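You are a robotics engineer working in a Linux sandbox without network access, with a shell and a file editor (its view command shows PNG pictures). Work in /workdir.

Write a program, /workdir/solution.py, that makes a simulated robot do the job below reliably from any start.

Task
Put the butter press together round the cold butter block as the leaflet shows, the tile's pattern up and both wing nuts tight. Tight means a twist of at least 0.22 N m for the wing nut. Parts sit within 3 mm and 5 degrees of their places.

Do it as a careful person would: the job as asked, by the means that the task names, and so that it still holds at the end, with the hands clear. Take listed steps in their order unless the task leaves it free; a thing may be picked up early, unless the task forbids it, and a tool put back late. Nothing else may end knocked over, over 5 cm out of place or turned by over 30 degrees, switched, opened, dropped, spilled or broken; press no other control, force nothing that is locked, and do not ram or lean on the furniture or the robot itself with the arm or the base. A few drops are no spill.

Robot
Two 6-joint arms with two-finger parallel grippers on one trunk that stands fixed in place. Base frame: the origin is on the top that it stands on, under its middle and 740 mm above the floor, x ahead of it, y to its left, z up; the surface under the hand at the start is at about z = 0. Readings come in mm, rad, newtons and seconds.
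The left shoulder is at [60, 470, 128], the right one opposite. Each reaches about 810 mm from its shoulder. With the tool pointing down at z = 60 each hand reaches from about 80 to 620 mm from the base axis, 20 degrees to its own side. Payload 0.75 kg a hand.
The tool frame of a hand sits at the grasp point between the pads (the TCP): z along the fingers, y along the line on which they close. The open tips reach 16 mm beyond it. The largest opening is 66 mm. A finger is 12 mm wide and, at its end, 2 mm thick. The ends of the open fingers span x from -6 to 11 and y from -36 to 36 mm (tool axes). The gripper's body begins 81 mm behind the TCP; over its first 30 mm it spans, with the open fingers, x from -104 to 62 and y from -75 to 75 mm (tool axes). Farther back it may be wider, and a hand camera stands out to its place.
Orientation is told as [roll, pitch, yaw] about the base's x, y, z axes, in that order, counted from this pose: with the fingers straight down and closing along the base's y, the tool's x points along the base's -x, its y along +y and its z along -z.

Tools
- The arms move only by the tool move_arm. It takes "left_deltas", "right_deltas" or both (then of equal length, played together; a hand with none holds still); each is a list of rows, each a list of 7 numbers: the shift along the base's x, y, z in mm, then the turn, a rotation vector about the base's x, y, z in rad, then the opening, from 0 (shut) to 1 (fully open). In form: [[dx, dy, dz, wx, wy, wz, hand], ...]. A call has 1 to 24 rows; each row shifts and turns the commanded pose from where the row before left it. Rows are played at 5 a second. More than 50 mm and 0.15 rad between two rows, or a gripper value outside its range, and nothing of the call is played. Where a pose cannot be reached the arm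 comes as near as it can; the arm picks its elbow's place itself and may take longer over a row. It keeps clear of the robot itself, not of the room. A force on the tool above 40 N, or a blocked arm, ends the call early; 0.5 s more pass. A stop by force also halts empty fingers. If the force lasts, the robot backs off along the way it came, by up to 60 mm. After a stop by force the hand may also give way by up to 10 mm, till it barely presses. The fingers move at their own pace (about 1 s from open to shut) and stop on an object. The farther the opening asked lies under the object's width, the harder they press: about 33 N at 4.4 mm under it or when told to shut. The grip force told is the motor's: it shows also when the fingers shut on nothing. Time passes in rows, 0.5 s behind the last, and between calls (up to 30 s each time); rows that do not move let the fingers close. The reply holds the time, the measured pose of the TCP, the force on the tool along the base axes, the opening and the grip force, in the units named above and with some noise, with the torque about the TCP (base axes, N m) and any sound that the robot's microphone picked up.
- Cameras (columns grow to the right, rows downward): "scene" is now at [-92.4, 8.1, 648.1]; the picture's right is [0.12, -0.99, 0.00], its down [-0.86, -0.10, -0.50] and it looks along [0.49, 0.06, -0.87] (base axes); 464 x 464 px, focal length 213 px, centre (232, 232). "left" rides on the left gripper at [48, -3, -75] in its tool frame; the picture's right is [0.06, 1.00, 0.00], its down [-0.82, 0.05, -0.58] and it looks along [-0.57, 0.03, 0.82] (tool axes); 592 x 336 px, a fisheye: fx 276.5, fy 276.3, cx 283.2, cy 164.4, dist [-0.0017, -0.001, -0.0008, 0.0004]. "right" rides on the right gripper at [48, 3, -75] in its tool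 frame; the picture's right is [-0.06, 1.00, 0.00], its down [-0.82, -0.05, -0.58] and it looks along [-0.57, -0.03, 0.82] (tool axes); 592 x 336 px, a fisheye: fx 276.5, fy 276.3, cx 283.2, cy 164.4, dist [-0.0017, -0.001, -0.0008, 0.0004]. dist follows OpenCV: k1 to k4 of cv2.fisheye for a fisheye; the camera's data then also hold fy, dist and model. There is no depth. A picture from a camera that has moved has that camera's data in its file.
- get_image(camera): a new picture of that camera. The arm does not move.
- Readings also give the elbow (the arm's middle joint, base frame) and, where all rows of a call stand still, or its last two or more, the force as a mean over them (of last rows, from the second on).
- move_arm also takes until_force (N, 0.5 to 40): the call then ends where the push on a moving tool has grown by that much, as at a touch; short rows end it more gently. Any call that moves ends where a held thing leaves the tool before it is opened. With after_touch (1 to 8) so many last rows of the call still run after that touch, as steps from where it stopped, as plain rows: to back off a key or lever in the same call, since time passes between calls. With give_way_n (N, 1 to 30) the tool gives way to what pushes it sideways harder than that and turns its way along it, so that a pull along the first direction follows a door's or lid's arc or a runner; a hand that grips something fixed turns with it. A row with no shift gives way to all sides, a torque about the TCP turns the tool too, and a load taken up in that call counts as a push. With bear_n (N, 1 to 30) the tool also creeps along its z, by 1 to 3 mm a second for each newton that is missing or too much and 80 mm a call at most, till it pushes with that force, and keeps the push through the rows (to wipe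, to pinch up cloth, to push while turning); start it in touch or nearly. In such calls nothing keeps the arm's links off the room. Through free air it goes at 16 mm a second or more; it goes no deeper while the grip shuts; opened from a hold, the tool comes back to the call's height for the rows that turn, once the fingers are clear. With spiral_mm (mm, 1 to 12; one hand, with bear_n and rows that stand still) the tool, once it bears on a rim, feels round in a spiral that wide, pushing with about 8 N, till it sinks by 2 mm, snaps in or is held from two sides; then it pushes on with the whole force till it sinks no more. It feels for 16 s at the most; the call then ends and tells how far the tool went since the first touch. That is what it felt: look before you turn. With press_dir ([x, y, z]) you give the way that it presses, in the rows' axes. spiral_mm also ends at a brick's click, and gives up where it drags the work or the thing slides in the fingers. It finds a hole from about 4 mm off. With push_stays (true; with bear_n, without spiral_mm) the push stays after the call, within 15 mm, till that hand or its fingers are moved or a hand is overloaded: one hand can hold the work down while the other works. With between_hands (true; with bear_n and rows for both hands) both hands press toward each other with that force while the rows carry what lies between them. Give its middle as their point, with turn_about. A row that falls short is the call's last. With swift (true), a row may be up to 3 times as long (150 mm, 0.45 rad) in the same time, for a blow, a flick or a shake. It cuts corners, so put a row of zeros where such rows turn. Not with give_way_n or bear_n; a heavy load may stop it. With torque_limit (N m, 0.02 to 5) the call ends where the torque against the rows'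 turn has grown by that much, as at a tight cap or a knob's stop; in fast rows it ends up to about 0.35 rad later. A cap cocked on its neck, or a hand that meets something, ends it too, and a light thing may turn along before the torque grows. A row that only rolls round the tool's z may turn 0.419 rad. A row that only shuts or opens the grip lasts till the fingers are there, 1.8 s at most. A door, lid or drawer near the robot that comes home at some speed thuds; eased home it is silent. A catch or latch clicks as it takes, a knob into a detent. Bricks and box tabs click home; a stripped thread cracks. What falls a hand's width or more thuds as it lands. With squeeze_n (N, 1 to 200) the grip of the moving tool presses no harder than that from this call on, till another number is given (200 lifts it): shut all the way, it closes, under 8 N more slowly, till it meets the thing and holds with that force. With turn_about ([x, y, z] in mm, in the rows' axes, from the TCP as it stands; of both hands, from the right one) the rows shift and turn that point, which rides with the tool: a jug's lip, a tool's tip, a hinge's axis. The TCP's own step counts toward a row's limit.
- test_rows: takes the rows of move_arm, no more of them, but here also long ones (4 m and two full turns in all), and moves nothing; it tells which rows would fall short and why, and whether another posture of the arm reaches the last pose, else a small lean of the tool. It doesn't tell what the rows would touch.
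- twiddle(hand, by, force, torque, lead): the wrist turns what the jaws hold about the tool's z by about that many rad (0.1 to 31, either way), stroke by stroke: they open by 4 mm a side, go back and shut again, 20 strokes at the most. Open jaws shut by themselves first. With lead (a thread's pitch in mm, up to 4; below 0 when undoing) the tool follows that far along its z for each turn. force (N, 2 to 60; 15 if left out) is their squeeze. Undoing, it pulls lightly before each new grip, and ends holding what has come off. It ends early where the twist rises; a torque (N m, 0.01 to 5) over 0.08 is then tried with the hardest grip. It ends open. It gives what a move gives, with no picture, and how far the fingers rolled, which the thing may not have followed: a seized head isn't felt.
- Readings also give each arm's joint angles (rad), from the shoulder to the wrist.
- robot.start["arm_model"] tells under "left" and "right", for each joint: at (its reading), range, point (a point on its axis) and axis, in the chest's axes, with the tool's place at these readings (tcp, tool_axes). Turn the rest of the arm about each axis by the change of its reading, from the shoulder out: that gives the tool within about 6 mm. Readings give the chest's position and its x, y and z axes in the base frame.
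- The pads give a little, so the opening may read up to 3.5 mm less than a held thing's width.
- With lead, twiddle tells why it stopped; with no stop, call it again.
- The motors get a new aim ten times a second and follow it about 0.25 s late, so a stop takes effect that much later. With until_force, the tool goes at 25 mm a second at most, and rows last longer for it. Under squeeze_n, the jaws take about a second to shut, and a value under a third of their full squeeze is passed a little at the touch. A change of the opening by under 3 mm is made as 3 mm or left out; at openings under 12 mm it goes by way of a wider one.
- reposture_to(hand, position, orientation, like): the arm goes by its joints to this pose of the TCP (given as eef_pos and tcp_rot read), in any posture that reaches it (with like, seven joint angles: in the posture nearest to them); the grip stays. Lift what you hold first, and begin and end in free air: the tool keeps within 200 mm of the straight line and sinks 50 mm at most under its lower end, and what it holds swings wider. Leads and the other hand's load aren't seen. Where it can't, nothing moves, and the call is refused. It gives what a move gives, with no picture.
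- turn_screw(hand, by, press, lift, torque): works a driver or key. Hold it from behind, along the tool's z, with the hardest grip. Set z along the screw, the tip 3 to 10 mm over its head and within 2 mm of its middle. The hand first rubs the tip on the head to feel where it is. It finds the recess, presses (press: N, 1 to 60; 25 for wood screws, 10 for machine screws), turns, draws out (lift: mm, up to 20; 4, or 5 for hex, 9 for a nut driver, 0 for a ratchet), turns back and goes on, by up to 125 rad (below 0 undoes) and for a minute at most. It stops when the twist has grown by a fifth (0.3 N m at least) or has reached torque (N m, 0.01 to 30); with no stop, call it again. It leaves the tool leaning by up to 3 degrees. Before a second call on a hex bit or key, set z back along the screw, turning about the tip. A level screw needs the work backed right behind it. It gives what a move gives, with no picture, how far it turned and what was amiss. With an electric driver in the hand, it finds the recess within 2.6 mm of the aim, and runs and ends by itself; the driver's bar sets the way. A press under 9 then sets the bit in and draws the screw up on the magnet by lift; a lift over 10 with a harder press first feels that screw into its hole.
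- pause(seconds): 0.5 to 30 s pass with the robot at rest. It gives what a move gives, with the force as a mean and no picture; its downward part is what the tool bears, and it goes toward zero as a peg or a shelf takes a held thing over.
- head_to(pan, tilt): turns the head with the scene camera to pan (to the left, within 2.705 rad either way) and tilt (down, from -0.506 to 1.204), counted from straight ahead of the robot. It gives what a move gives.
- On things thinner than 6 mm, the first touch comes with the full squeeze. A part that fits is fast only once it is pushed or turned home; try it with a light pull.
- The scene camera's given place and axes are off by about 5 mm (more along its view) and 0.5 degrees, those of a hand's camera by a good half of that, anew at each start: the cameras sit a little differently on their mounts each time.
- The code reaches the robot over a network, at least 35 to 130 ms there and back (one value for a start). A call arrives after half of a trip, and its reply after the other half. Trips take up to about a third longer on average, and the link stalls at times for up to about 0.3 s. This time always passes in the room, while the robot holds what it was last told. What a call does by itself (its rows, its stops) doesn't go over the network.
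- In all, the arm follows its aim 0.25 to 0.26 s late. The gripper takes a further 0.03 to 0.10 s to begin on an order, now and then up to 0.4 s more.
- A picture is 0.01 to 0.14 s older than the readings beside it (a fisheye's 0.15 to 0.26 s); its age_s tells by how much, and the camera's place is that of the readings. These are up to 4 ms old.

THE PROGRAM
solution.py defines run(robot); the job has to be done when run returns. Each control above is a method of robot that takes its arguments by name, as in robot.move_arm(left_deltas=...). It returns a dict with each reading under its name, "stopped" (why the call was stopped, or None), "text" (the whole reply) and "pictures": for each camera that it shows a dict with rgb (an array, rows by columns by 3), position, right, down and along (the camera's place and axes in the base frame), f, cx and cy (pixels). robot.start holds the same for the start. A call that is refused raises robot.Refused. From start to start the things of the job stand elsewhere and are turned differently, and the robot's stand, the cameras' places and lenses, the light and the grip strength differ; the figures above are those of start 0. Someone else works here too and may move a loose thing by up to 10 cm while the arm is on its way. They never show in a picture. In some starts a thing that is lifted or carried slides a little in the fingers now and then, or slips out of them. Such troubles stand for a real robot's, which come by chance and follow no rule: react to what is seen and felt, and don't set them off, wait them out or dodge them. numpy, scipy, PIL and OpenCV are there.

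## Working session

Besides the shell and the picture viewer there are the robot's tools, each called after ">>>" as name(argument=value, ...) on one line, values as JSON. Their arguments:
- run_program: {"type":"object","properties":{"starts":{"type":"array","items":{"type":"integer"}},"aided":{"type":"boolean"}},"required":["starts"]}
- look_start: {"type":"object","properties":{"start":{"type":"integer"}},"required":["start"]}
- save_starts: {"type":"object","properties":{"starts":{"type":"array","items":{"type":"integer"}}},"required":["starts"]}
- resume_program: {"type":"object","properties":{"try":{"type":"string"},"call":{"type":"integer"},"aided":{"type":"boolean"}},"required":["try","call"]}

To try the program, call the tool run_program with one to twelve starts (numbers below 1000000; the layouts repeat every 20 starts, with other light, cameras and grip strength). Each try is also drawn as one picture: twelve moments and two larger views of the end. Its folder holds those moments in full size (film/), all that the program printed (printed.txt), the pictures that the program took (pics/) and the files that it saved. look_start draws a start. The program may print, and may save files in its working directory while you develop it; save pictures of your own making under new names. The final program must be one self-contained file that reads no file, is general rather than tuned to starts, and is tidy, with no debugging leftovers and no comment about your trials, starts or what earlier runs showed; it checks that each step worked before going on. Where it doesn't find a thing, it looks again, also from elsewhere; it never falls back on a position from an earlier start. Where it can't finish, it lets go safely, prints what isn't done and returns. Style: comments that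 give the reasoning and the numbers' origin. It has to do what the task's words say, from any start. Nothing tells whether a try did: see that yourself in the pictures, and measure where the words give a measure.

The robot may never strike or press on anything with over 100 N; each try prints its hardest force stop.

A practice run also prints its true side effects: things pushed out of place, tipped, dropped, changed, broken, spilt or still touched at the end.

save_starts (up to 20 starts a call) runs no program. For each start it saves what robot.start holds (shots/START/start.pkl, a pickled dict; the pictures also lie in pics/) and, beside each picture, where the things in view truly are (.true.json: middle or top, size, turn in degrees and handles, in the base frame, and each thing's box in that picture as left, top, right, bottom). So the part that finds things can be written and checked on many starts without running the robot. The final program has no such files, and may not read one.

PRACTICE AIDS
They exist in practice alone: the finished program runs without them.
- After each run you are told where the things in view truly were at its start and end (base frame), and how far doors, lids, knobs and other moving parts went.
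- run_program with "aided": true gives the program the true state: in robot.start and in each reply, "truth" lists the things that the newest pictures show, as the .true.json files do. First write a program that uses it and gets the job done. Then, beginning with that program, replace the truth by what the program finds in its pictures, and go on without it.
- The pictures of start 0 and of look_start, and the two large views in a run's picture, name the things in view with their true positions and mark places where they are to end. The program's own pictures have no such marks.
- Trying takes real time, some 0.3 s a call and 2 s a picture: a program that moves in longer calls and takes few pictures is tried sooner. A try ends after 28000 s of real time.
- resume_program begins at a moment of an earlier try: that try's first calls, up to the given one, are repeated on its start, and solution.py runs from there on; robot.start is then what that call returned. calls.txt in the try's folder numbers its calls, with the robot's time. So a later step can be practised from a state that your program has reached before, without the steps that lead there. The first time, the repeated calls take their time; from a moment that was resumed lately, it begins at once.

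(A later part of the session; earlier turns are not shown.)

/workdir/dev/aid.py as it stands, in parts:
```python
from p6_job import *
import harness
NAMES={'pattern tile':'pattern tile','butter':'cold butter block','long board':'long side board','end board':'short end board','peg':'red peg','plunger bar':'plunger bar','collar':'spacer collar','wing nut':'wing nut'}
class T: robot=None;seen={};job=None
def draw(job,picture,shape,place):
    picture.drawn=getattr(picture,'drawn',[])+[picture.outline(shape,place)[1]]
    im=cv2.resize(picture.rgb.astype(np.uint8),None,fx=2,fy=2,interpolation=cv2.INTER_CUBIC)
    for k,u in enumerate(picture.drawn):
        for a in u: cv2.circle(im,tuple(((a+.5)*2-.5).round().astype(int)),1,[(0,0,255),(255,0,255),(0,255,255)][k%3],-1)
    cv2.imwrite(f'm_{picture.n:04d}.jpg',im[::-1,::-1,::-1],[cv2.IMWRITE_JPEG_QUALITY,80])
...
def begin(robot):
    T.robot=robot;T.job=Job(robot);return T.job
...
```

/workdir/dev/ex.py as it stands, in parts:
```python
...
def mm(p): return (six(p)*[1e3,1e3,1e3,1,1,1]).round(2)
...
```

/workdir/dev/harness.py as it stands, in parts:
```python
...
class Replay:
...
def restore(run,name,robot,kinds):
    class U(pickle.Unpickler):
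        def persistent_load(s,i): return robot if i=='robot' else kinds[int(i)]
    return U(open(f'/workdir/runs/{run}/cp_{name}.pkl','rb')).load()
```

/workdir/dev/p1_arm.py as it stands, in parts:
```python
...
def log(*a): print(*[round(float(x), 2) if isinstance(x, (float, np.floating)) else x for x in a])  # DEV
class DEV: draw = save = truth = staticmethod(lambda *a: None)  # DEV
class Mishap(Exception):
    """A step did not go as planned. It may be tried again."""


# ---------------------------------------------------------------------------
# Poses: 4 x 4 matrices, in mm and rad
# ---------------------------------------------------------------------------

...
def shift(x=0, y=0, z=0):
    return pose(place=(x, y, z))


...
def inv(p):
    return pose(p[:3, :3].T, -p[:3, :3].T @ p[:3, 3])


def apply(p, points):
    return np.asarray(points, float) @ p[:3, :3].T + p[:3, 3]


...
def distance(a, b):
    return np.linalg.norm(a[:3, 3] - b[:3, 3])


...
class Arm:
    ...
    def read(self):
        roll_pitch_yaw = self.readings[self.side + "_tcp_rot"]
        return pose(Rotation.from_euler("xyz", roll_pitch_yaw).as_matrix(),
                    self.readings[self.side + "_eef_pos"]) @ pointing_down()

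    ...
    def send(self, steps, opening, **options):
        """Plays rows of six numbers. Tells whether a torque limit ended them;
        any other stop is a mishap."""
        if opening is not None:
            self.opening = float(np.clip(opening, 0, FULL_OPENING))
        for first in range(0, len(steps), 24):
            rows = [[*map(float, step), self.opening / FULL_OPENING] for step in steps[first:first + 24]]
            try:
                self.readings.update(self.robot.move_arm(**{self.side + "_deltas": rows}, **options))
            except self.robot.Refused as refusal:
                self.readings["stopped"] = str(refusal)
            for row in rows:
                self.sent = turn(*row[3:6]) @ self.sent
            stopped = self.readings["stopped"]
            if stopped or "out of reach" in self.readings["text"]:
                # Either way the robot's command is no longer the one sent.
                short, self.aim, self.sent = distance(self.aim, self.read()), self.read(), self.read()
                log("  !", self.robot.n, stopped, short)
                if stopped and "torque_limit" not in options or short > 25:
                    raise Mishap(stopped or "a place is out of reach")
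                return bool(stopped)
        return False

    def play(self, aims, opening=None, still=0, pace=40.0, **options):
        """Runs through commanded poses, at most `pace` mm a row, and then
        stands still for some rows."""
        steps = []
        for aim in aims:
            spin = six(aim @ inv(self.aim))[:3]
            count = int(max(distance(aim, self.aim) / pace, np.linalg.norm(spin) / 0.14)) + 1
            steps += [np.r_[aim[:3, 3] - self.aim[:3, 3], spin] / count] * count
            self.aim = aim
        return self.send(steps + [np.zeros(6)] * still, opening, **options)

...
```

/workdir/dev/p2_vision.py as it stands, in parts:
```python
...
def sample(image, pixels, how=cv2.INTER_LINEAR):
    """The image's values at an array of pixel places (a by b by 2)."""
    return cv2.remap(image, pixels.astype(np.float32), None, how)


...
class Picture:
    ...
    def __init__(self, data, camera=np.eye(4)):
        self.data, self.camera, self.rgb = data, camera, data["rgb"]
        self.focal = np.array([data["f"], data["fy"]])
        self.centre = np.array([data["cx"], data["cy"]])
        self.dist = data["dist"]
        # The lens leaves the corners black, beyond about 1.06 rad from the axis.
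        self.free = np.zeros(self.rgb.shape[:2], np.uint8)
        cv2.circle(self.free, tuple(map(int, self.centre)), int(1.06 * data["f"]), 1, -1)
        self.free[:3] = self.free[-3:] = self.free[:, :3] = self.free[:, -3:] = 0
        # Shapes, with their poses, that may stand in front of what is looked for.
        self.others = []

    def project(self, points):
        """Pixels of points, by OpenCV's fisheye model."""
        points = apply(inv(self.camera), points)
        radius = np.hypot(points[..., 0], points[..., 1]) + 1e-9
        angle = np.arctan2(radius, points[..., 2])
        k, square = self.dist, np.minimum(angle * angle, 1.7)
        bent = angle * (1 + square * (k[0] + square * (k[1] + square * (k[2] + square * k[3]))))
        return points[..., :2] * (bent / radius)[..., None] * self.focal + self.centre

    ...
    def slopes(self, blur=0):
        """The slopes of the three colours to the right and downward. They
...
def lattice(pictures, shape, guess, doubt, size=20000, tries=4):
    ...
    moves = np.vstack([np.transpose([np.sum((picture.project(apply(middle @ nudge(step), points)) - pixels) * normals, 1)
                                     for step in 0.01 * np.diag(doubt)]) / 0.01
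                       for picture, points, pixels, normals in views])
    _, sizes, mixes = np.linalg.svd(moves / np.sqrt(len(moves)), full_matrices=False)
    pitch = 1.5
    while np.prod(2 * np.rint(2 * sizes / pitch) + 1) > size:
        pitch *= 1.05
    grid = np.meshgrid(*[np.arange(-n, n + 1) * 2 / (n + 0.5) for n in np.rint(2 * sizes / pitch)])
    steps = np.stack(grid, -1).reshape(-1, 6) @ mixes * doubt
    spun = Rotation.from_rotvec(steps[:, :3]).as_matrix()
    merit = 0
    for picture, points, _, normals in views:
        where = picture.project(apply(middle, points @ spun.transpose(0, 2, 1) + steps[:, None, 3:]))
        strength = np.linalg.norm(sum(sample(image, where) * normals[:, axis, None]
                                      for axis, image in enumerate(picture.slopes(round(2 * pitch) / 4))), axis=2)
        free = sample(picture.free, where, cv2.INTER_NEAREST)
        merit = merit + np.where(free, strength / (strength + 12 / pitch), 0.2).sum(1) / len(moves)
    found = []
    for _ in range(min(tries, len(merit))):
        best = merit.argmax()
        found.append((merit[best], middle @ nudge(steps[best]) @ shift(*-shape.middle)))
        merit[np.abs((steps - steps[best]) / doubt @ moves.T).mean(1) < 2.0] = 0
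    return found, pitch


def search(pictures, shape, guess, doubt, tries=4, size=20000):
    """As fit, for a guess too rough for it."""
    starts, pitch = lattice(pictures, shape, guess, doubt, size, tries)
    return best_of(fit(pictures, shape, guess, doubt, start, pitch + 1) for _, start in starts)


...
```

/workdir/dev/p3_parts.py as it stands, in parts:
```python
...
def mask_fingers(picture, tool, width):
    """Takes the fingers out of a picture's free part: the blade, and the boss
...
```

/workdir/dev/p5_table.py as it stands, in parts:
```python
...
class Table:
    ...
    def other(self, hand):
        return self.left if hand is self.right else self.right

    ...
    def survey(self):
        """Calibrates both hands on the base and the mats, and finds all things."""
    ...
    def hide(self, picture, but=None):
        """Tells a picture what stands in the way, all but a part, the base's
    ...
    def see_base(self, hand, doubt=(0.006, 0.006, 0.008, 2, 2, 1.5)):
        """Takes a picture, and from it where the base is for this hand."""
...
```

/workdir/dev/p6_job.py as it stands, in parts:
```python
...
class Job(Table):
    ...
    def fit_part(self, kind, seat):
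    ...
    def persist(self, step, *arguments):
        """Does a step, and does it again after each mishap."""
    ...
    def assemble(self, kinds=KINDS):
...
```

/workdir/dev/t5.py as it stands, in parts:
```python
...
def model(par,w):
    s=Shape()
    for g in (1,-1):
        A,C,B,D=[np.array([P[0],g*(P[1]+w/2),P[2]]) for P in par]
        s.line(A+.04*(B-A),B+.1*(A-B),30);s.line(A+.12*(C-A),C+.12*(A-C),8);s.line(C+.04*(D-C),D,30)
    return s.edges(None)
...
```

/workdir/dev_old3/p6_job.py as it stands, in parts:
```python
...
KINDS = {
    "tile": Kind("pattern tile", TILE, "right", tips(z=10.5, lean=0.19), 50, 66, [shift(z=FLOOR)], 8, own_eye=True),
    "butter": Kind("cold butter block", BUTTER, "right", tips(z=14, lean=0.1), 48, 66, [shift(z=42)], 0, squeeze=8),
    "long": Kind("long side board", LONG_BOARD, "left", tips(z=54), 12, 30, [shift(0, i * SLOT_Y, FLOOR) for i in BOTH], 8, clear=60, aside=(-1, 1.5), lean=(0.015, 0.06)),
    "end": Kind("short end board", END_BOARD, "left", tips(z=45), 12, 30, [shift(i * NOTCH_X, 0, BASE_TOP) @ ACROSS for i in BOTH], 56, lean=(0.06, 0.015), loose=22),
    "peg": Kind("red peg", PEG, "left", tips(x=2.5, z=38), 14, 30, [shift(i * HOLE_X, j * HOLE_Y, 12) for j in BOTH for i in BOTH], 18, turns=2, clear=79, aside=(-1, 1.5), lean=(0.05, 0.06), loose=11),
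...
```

View /workdir/v/a.png

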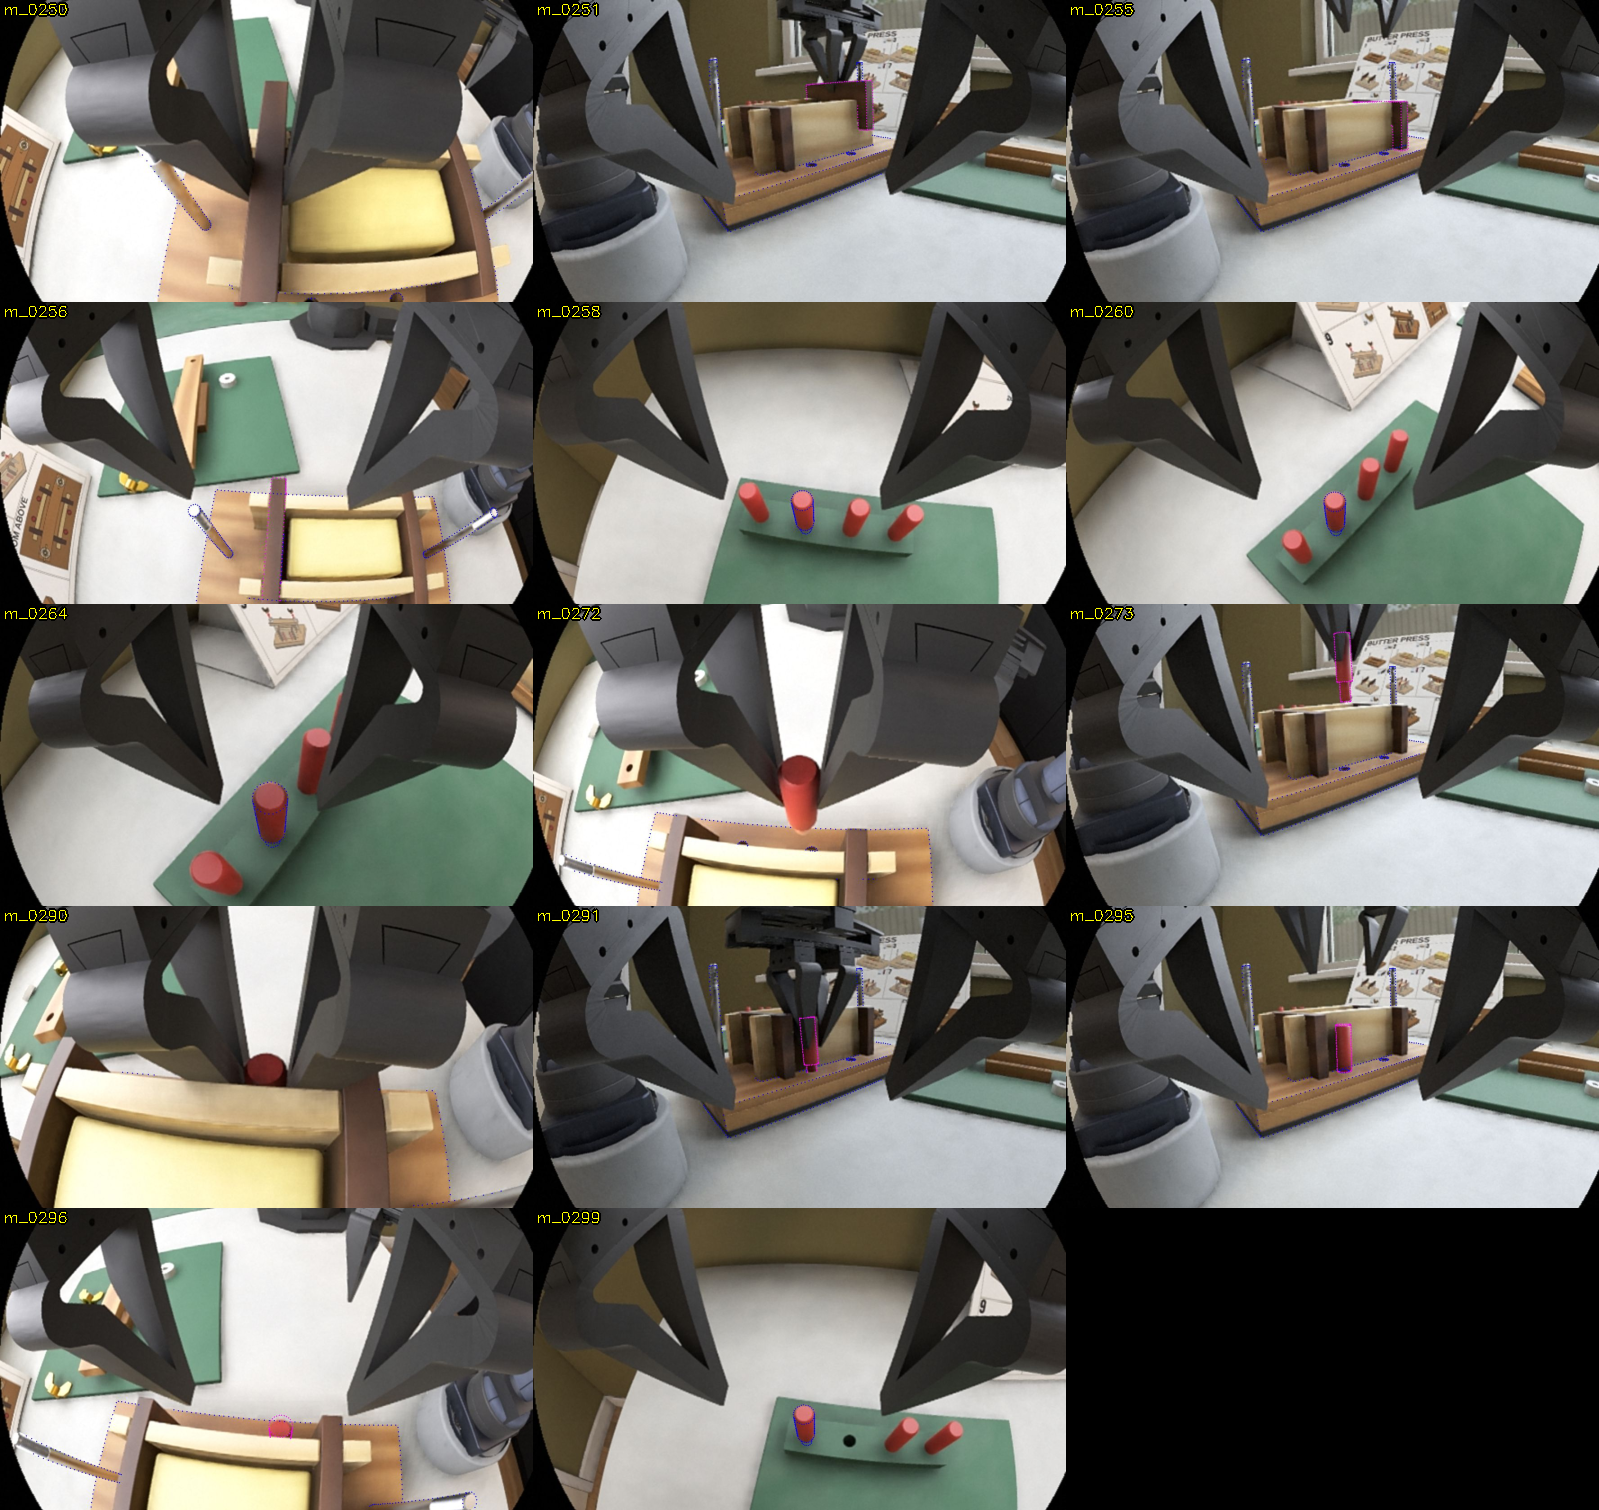

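```bash
cd /workdir/dev; cat > /tmp/ed.py <<'EOF'
import sys
def rep(path, old, new):
    s=open(path).read()
    assert s.count(old)==1, (path, s.count(old), old[:70])
    open(path,'w').write(s.replace(old,new))
def span(path, first, nxt, new):
    """replace from the text `first` up to (not including) the text `nxt`"""
    s=open(path).read()
    assert s.count(first)==1,(path,s.count(first),first)
    i=s.index(first); j=s.index(nxt,i+len(first)) if nxt else len(s)
    open(path,'w').write(s[:i]+new+s[j:])
EOF
cp /tmp/ed.py /workdir/dev/ed.py
python3 - <<'EOF'
from ed import *
# ---- p1: stops
rep('p1_arm.py','''    """A step did not go as planned. It may be tried again."""
''','''    """A step did not go as planned. It may be tried again."""


class Slip(Mishap):
    """The robot has felt something leave its fingers."""
''')
span('p1_arm.py','''            stopped = self.readings["stopped"]
''','''    def play(''','''            stopped = self.readings["stopped"] or ""
            if stopped or "out of reach" in self.readings["text"]:
                # Either way the robot's command is no longer the one sent.
                short, self.aim, self.sent = distance(self.aim, self.read()), self.read(), self.read()
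                log("  !", self.robot.n, stopped[:90], short)
                if "torque grew" in stopped:
                    return True
                if stopped or short > 25:
                    raise (Slip if "left the tool" in stopped else Mishap)(stopped or "a place is out of reach")
                break
        return False

''')
# ---- p2: lattice in single precision and in pieces
rep('p2_vision.py','''        self.focal = np.array([data["f"], data["fy"]])
        self.centre = np.array([data["cx"], data["cy"]])
        self.dist = data["dist"]
''','''        self.focal, self.centre = np.float32([[data["f"], data["fy"]], [data["cx"], data["cy"]]])
        self.dist = np.float32(data["dist"])
''')
rep('p2_vision.py','''        """Pixels of points, by OpenCV's fisheye model."""
        points = apply(inv(self.camera), points)
''','''        return self.lens(apply(inv(self.camera), points))

    def lens(self, points):
        """Pixels of points in the camera's axes, by OpenCV's fisheye model."""
''')
span('p2_vision.py','''    merit = 0
    for picture, points, _, normals in views:''','''    found = []
''','''    merit = np.zeros(len(steps))
    for (picture, points, _, normals), first in product(views, range(0, len(steps), 1000)):
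        some, seen = slice(first, first + 1000), inv(picture.camera) @ middle
        where = picture.lens(np.float32(points) @ np.float32(seen[:3, :3] @ spun[some]).transpose(0, 2, 1)
                             + np.float32(apply(seen, steps[some, None, 3:])))
        across = sum(sample(image, where) * np.float32(normals[:, axis, None])
                     for axis, image in enumerate(picture.slopes(round(2 * pitch) / 4)))
        strength = np.sqrt(np.einsum("ijk,ijk->ij", across, across))
        free = sample(picture.free, where, cv2.INTER_NEAREST)
        merit[some] += np.where(free, strength / (strength + 12 / pitch), 0.2).sum(1) / len(moves)
''')
rep('p2_vision.py','''        merit[np.abs((steps - steps[best]) / doubt @ moves.T).mean(1) < 2.0] = 0
''','''        merit[np.linalg.norm((mixed - mixed[best]) * sizes, axis=1) < 2.5] = 0
''')
rep('p2_vision.py','''    steps = np.stack(grid, -1).reshape(-1, 6) @ mixes * doubt
''','''    mixed = np.stack(grid, -1).reshape(-1, 6)
    steps = mixed @ mixes * doubt
''')
EOF
python3 -c "import numpy; print(numpy.__version__)"
cat > t45.py <<'EOF'
from aid import *
import cProfile,pstats,time,resource
r=harness.Replay('038_start42',upto=300)
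job=begin(r)
DEV.draw=staticmethod(lambda *a:None);DEV.save=staticmethod(lambda *a:None)
p=cProfile.Profile();p.enable()
try:
    job.survey();print(time.process_time());job.persist(job.slide_base);job.assemble()
except harness.End as e: print('end',e)
p.disable();print(time.process_time(),resource.getrusage(0).ru_maxrss//1024)
pstats.Stats(p).sort_stats('tottime').print_stats(14)
EOF
python3 t45.py 2>&1 | cut -c1-150 | grep -v '^ \(near\|shut\|hover\|press\|grips\|found\)' | tail -60
```

```text
2.3.5
== long board [  0. -34.] call 128 t 244.9
 seen 0.85 [-0.  1.  1.] slope 0.01 T[-5,-0,-0|z40 y-96 t0]
 held 0.78 [-0.5  5.4 -0.3  0.7 -0.2  0.4]
   9.1 d0.9
 -> [ -0.6 -10.1   5.9   1.   -0.3   0.9]
 held 0.75 [ 3.3 15.7 -1.5 -0.9  0.  -0.1]
 sits 0.79 [ 3.8  7.9  5.5 -0.1  0.2 -0.6] T[-0,-1,-3|z54 y-12 t0]
== long board [ 0. 34.] call 162 t 305.4
 seen 0.85 [0. 1. 0.] slope 0.01 T[-4,-0,0|z40 y-96 t0]
 held 0.8 [ 1.6  2.7 -8.1 -1.6 -0.2  2.5]
   4.1 2.1
 -> [-6.9  1.6 -0.  -0.2  2.3  2.7]
 held 0.74 [-2.6 -1.9  0.3  2.  -0.1 -1.9]
 sits 0.78 [-17.1  10.6   0.2  -0.5  -0.4   0.7] T[-1,-2,-0|z54 y-13 t0]
== end board [-56.   0.] call 193 t 360.0
 seen 0.8 [ 0.  1. -1.] slope 0.01 T[-3,0,-0|z36 y-96 t0]
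 held 0.71 [-1.4  6.7  3.1 -1.2  0.4  3.7]
   42.1 d40.6 30.4 d26.2 20.2
 -> [-5.9  7.5  6.2 -0.2  0.1 18.5]
 held 0.71 [-2.3 -9.6  5.8 -1.1  0.4 -0.7]
 sits 0.73 [ -4.1 -12.8  -2.7   0.5   0.8  -0.3] T[-0,-2,-3|z58 y-102 t0]
== end board [56.  0.] call 226 t 415.9
 seen 0.78 [ 0.  1. -1.] slope 0.01 T[-3,1,-1|z36 y-96 t0]
 held 0.83 [ 2.6  7.2  8.  -1.7  0.1  2.4]
   43.7 d30.8 d28.7 20.2
 -> [-2.1  9.5 -3.6 -2.2 -1.3 22.9]
 held 0.76 [ -0.8 -32.8  11.9   1.2   0.   -0.4]
 sits 0.72 [ 1.6  8.6  6.7  1.3 -0.8  0.2] T[-1,-2,-3|z58 y-103 t0]
== peg [-28. -48.] call 256 t 465.3
 seen 0.77 [ 1.  1. -2.] slope 0.01 T[-4,2,-1|z39 y84 t0]
 held 0.58 [ -0.8 -30.1  -0.    3.8   0.    2.4]
   18.7 18.4 18.4 17.6 17.7 16.5 17.0 6.7
 -> [-6.7  5.7  4.5  1.5 -0.3  5.5]
 held 0.49 [-0.6 80.3  0.  -3.4  0.   2.5]
 sits 0.65 [ 10.6 -51.6   0.    0.8   0.3   0.7] T[-0,-2,-2|z43 y43 t0]
== peg [ 28. -48.] call 296 t 534.6
end 301 get_image
35.267918524 327
         11902861 function calls (11887873 primitive calls) in 34.183 seconds

   Ordered by: internal time
   List reduced from 550 to 14 due to restriction <14>

   ncalls  tottime  percall  cumtime  percall filename:lineno(function)
   317241    4.515    0.000    4.515    0.000 {method 'reduce' of 'numpy.ufunc' objects}
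    58553    4.503    0.000    4.503    0.000 {remap}
    27849    2.412    0.000    7.183    0.000 /workdir/dev/p2_vision.py:66(hides)
    29104    1.957    0.000    1.957    0.000 /workdir/dev/p2_vision.py:127(lens)
    11458    1.734    0.000    8.153    0.001 {built-in method builtins.sum}
    54481    1.334    0.000    5.116    0.000 /workdir/dev/p2_vision.py:177(<genexpr>)
     7783    1.023    0.000    6.883    0.001 /workdir/dev/p2_vision.py:170(match)
    93042    1.015    0.000    1.036    0.000 /workdir/dev/p1_arm.py:58(apply)
       36    0.945    0.026    3.837    0.107 /workdir/dev/p2_vision.py:282(edge_maps)
     1322    0.929    0.001    0.929    0.001 {GaussianBlur}
      671    0.723    0.001   20.060    0.030 /workdir/dev/p2_vision.py:189(fit)
   116439    0.665    0.000    0.665    0.000 {Rodrigues}
    23386    0.533    0.000    2.033    0.000 /workdir/dev/p1_arm.py:49(six)
```

```bash
cd /workdir/dev; cat > t46.py <<'EOF'
"""in-hand fits: own, observer, joint (fingers masked), on logged pictures"""
from aid import *
import io,contextlib,copy
run=sys.argv[1];want=sys.argv[2].split(',')
L=harness.load(run)
cps=dict(l.split() for l in open(f'/workdir/runs/{run}/cp.txt'))
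lines=open(f'/workdir/runs/{run}/out.txt').read().splitlines()
r=harness.Replay(run);DEV.save=staticmethod(lambda *a:None)
old=Job.measure
out=sys.stdout
def measure(self,hand):
    kind=hand.held
    if kind.name not in want: return old(self,hand)
    n=self.robot.n;bases=[h.base for h in self.hands]
    own=self.see_base(hand,[0.002,0.002,0.006,1.5,1.5,0.5]);obs=self.see_base(self.other(hand))
    load=self.load(hand);doubt=np.array([0.006,0.06,0.006,3,0.3,2])
    for p in (own,obs):
        base=p.hand.base;self.hide(p,hand)
        p.camera=inv(base)@p.camera;p.others=[(s,inv(base)@w) for s,w in p.others]
    res=[search([obs],kind.shape,load,doubt)]
    mask_fingers(obs,inv(hand.base)@hand.tool,hand.width)
    res+=[search(ps,kind.shape,load,doubt) for ps in ([obs],[own],[own,obs])]
    for p in (own,obs): p.drawn=[];DEV.draw(self,p,kind.shape,res[-1].place)
    f=shift(z=kind.foot)
    print(n,kind.name,(load[:3,3]).round(),*[f"| {x.score:.2f} {mm(inv(load@f)@x.place@f)[[1,3,4,5]]}" for x in res],file=out)
    self.robot.n=n
    for h,b in zip(self.hands,bases): h.base=b
    d=DEV.draw;DEV.draw=staticmethod(lambda *a:None);old(self,hand);DEV.draw=staticmethod(d)
Job.measure=measure
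import os;os.makedirs('/workdir/runs/tmp',exist_ok=True);os.chdir('/workdir/runs/tmp')
for k in range(int(sys.argv[3]),int(sys.argv[4])):
    if str(k) not in cps: break
    job=harness.restore(run,str(k),r,KINDS);r.n=int(cps[str(k)]);T.robot=r
    kind,seat=[(kind,seat) for kind in KINDS for seat in kind.seats][k]
    try:
        with contextlib.redirect_stdout(io.StringIO()): job.fit_part(kind,seat)
    except (harness.End,Mishap) as e: print('end',e)
EOF
rm -f ../runs/tmp/*; python3 t46.py 038_start42 'peg,long board,end board,plunger bar' 2 11; python3 t46.py 038_start50 peg 6 10
```

```text
Traceback (most recent call last):
  File "/workdir/dev/t46.py", line 4, in <module>
    run=sys.argv[1];want=sys.argv[2].split(',')
        ^^^
NameError: name 'sys' is not defined. Did you forget to import 'sys'?
Traceback (most recent call last):
  File "/workdir/dev/t46.py", line 4, in <module>
    run=sys.argv[1];want=sys.argv[2].split(',')
        ^^^
NameError: name 'sys' is not defined. Did you forget to import 'sys'?
```

```bash
cd /workdir/dev; sed -i 's/^import harness$/import harness,sys,os/' aid.py; rm -f ../runs/tmp/*; python3 t46.py 038_start50 peg 6 10; rm -f ../runs/tmp/*;python3 t46.py 038_start42 'peg,long board,end board,plunger bar' 2 11; 
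```

```text
290 peg [-28. -50.  90.] | 0.68 [-85.5   0.9   0.    1.6] | 0.81 [-76.8   1.1  -0.1   1.5] | 0.82 [-36.9   0.9   0.3   0.9] | 0.79 [-40.7   0.7   0.3   1.6]
302 peg [-27. -47.  20.] | 0.56 [-86.3   3.8   0.1  -2.9] | 0.81 [-0.   1.6  0.1 -0.1] | 0.00 [0. 0. 0. 0.] | 0.81 [-0.   1.6  0.1 -0.1]
329 peg [ 27. -50.  93.] | 0.67 [-16.5   0.8   0.    1.6] | 0.79 [-41.5   1.1   0.    1.5] | 0.83 [-52.3   1.5   0.2   0.5] | 0.80 [-58.8   1.3   0.1   1.5]
350 peg [ 28. -50.  15.] | 0.59 [83.1 -3.   0.  -1.4] | 0.76 [40.5 -1.8  0.  -1.6] | 0.00 [0. 0. 0. 0.] | 0.76 [40.5 -1.8  0.  -1.6]
374 peg [-28.  51.  94.] | 0.70 [-37.1   1.6   0.    0.2] | 0.77 [-23.3   1.6   0.1   0.3] | 0.74 [-64.1   2.2   0.1   0.8] | 0.75 [-60.    2.3   0.1   0.3]
406 peg [-27.  49.  93.] | 0.74 [-245.1   10.7    0.1    2.7] | 0.83 [-225.5   10.6    0.1    2.8] | 0.46 [-109.6    9.5    0.2   -1.4] | 0.68 [-143.6    9.     0.4    2.3]
436 peg [-27.  49.  93.] | 0.73 [-330.4   13.7    0.2    3.6] | 0.82 [-337.5   14.1    0.1    3.6] | 0.89 [-26.7  -4.4  -0.2   3.6] | 0.47 [-114.    11.7    0.4    2.4]
469 peg [-27.  50.  93.] | 0.76 [-214.9    8.7    0.2    1.2] | 0.78 [-203.1    9.     0.1    1. ] | 0.61 [-85.2   1.8   0.1  -0.4] | 0.74 [-189.1    7.9    0.5    1. ]
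end the peg does not go in
661 peg [28. 49. 93.] | 0.70 [-37.3   0.5  -0.1   1.1] | 0.75 [-28.1   0.5  -0.    1.2] | 0.72 [-65.9   2.3  -0.1   1.1] | 0.73 [-64.    2.   -0.2   1.4]
681 peg [28. 49. 15.] | 0.00 [0. 0. 0. 0.] | 0.00 [0. 0. 0. 0.] | 0.00 [0. 0. 0. 0.] | 0.00 [0. 0. 0. 0.]
end the peg is not in its place
146 long board [  2. -34.  85.] | 0.78 [ 5.4  0.7 -0.2  0.4] | 0.80 [ 5.6  0.7 -0.2  0.3] | 0.80 [ 4.7 -2.9 -0.2  2.7] | 0.77 [ 6.4  0.7 -0.1  0.4]
155 long board [  1. -34.  23.] | 0.75 [15.7 -0.9  0.  -0.1] | 0.79 [10.9 -0.7  0.1  0.2] | 0.83 [27.6  1.3  0.7 -0.8] | 0.75 [27.8 -1.6 -0.4 -0.3]
177 long board [ 1. 36. 82.] | 0.80 [ 3.6 -1.7 -0.2  2.5] | 0.81 [ 2.9 -1.6 -0.2  2.5] | 0.74 [-10.7  -1.9  -0.2   2. ] | 0.77 [ 3.8 -1.8  0.   2.5]
186 long board [-2. 36. 27.] | 0.74 [-2.9  2.1 -0.1 -1.9] | 0.76 [-1.1  2.  -0.1 -2.1] | 0.77 [-51.4   1.7   0.4  -1.6] | 0.70 [-3.2  2.1  0.6 -1.6]
208 end board [-55.  -0.  93.] | 0.71 [ 6.4 -1.   0.4  3.8] | 0.73 [ 0.5 -0.2  0.1  4.1] | 0.91 [19.9 -3.3  0.2  2.2] | 0.70 [ 3.7  0.6 -0.3  3.8]
219 end board [-56.  -0.  49.] | 0.71 [-9.  -1.3  0.4 -0.8] | 0.75 [-9.1 -1.4  0.5 -0.7] | 0.86 [30.6 -3.3 -0.2 -0.2] | 0.72 [-16.1   1.2  -0.4  -0. ]
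240 end board [56. -1. 97.] | 0.83 [ 7.1 -1.6  0.1  2.4] | 0.85 [ 7.3 -1.7  0.1  2.5] | 0.93 [31.7 -0.4  0.2  0.4] | 0.84 [ 8.4 -1.4  0.1  2.3]
249 end board [54.  2. 53.] | 0.76 [-32.6   1.3   0.   -0.4] | 0.84 [-33.9   1.3   0.1  -0.5] | 0.83 [-44.2   1.7   0.3  -2.1] | 0.78 [-33.8   1.7  -0.1  -0.7]
271 peg [-27. -49.  92.] | 0.58 [-32.3   3.9   0.    2.4] | 0.67 [-52.2   4.3  -0.    2.4] | 0.80 [-64.4   1.7   0.4   1.9] | 0.60 [-29.    2.7   0.7  -2.4]
289 peg [-28. -50.  18.] | 0.51 [-84.9   0.7   0.    2.5] | 0.68 [-20.7  -0.7   0.1   2.6] | 0.00 [0. 0. 0. 0.] | 0.68 [-20.7  -0.7   0.1   2.6]
312 peg [ 28. -50.  95.] | 0.62 [-51.5   3.8   0.    2.8] | 0.72 [-75.9   3.6   0.1   2.5] | 0.82 [-101.9    2.7   -0.1    1.3] | 0.61 [-109.4    2.5   -0.1    2.3]
323 peg [ 28. -51.  15.] | 0.52 [46.8 -3.5  0.  -1.8] | 0.73 [43.6 -3.4  0.  -1.8] | 0.00 [0. 0. 0. 0.] | 0.73 [43.6 -3.4  0.  -1.8]
345 peg [-26.  51.  95.] | 0.73 [-64.8   1.9   0.1   2.5] | 0.79 [-39.3   1.7   0.1   2.4] | 0.74 [-66.9   2.1   0.5   0.5] | 0.77 [-81.5   1.7   0.4   2.4]
358 peg [-27.  50.  16.] | 0.00 [0. 0. 0. 0.] | 0.00 [0. 0. 0. 0.] | 0.86 [71.  -2.6 -0.  -2.4] | 0.86 [71.  -2.6 -0.  -2.4]
381 peg [28. 51. 94.] | 0.63 [-94.4   0.9   0.1   3.5] | 0.67 [-76.3   1.    0.    3.6] | 0.84 [-116.3    3.5    0.     2. ] | 0.73 [-124.7    2.9   -0.1    3.9]
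411 peg [28. 50. 94.] | 0.68 [-15.8   0.5  -0.    1.6] | 0.69 [0.9 0.3 0.1 1.7] | 0.81 [-22.1   2.2  -0.1   0.1] | 0.72 [-31.1   2.   -0.3   1.7]
442 peg [28. 50. 95.] | 0.62 [-293.    14.5    0.2    4.4] | 0.75 [-360.5   15.9    0.1    4.7] | 0.36 [-144.3    3.7   -0.1   -1.2] | 0.29 [-140.1    3.1   -0.5    0.3]
467 peg [25. 58. 22.] | 0.00 [0. 0. 0. 0.] | 0.00 [0. 0. 0. 0.] | 0.68 [16.4 -0.   0.2 -4.6] | 0.68 [16.4 -0.   0.2 -4.6]
495 plunger bar [ -2.   3. 121.] | 0.66 [-7.7  0.8  0.1  1.8] | 0.66 [-7.6  0.8  0.1  1.7] | 0.79 [-27.6  -0.7  -0.1  -0.1] | 0.66 [-7.   0.1  0.4  1.6]
512 plunger bar [ 0. -0. 80.] | 0.86 [97.   0.1 -0.   1.6] | 0.88 [97.1  0.1 -0.   1.6] | 0.79 [82.5 -0.4 -0.1 -1.5] | 0.69 [97.7 -3.5  0.5  1.7]
517 plunger bar [ -4.   0. 125.] | 0.66 [-12.9  -0.2   0.    0.1] | 0.67 [-14.8  -0.1   0.   -0. ] | 0.84 [-24.2  -1.5  -0.1  -2.8] | 0.60 [-5.9 -4.1  0.8  0.2]
530 plunger bar [-2. -0. 78.] | 0.83 [-8.8  1.8  0.1 -0.5] | 0.88 [-8.9  1.8  0.1 -0.5] | 0.79 [-21.7  -0.2  -0.1  -2.4] | 0.77 [-8.9 -2.   0.2 -0.6]
```

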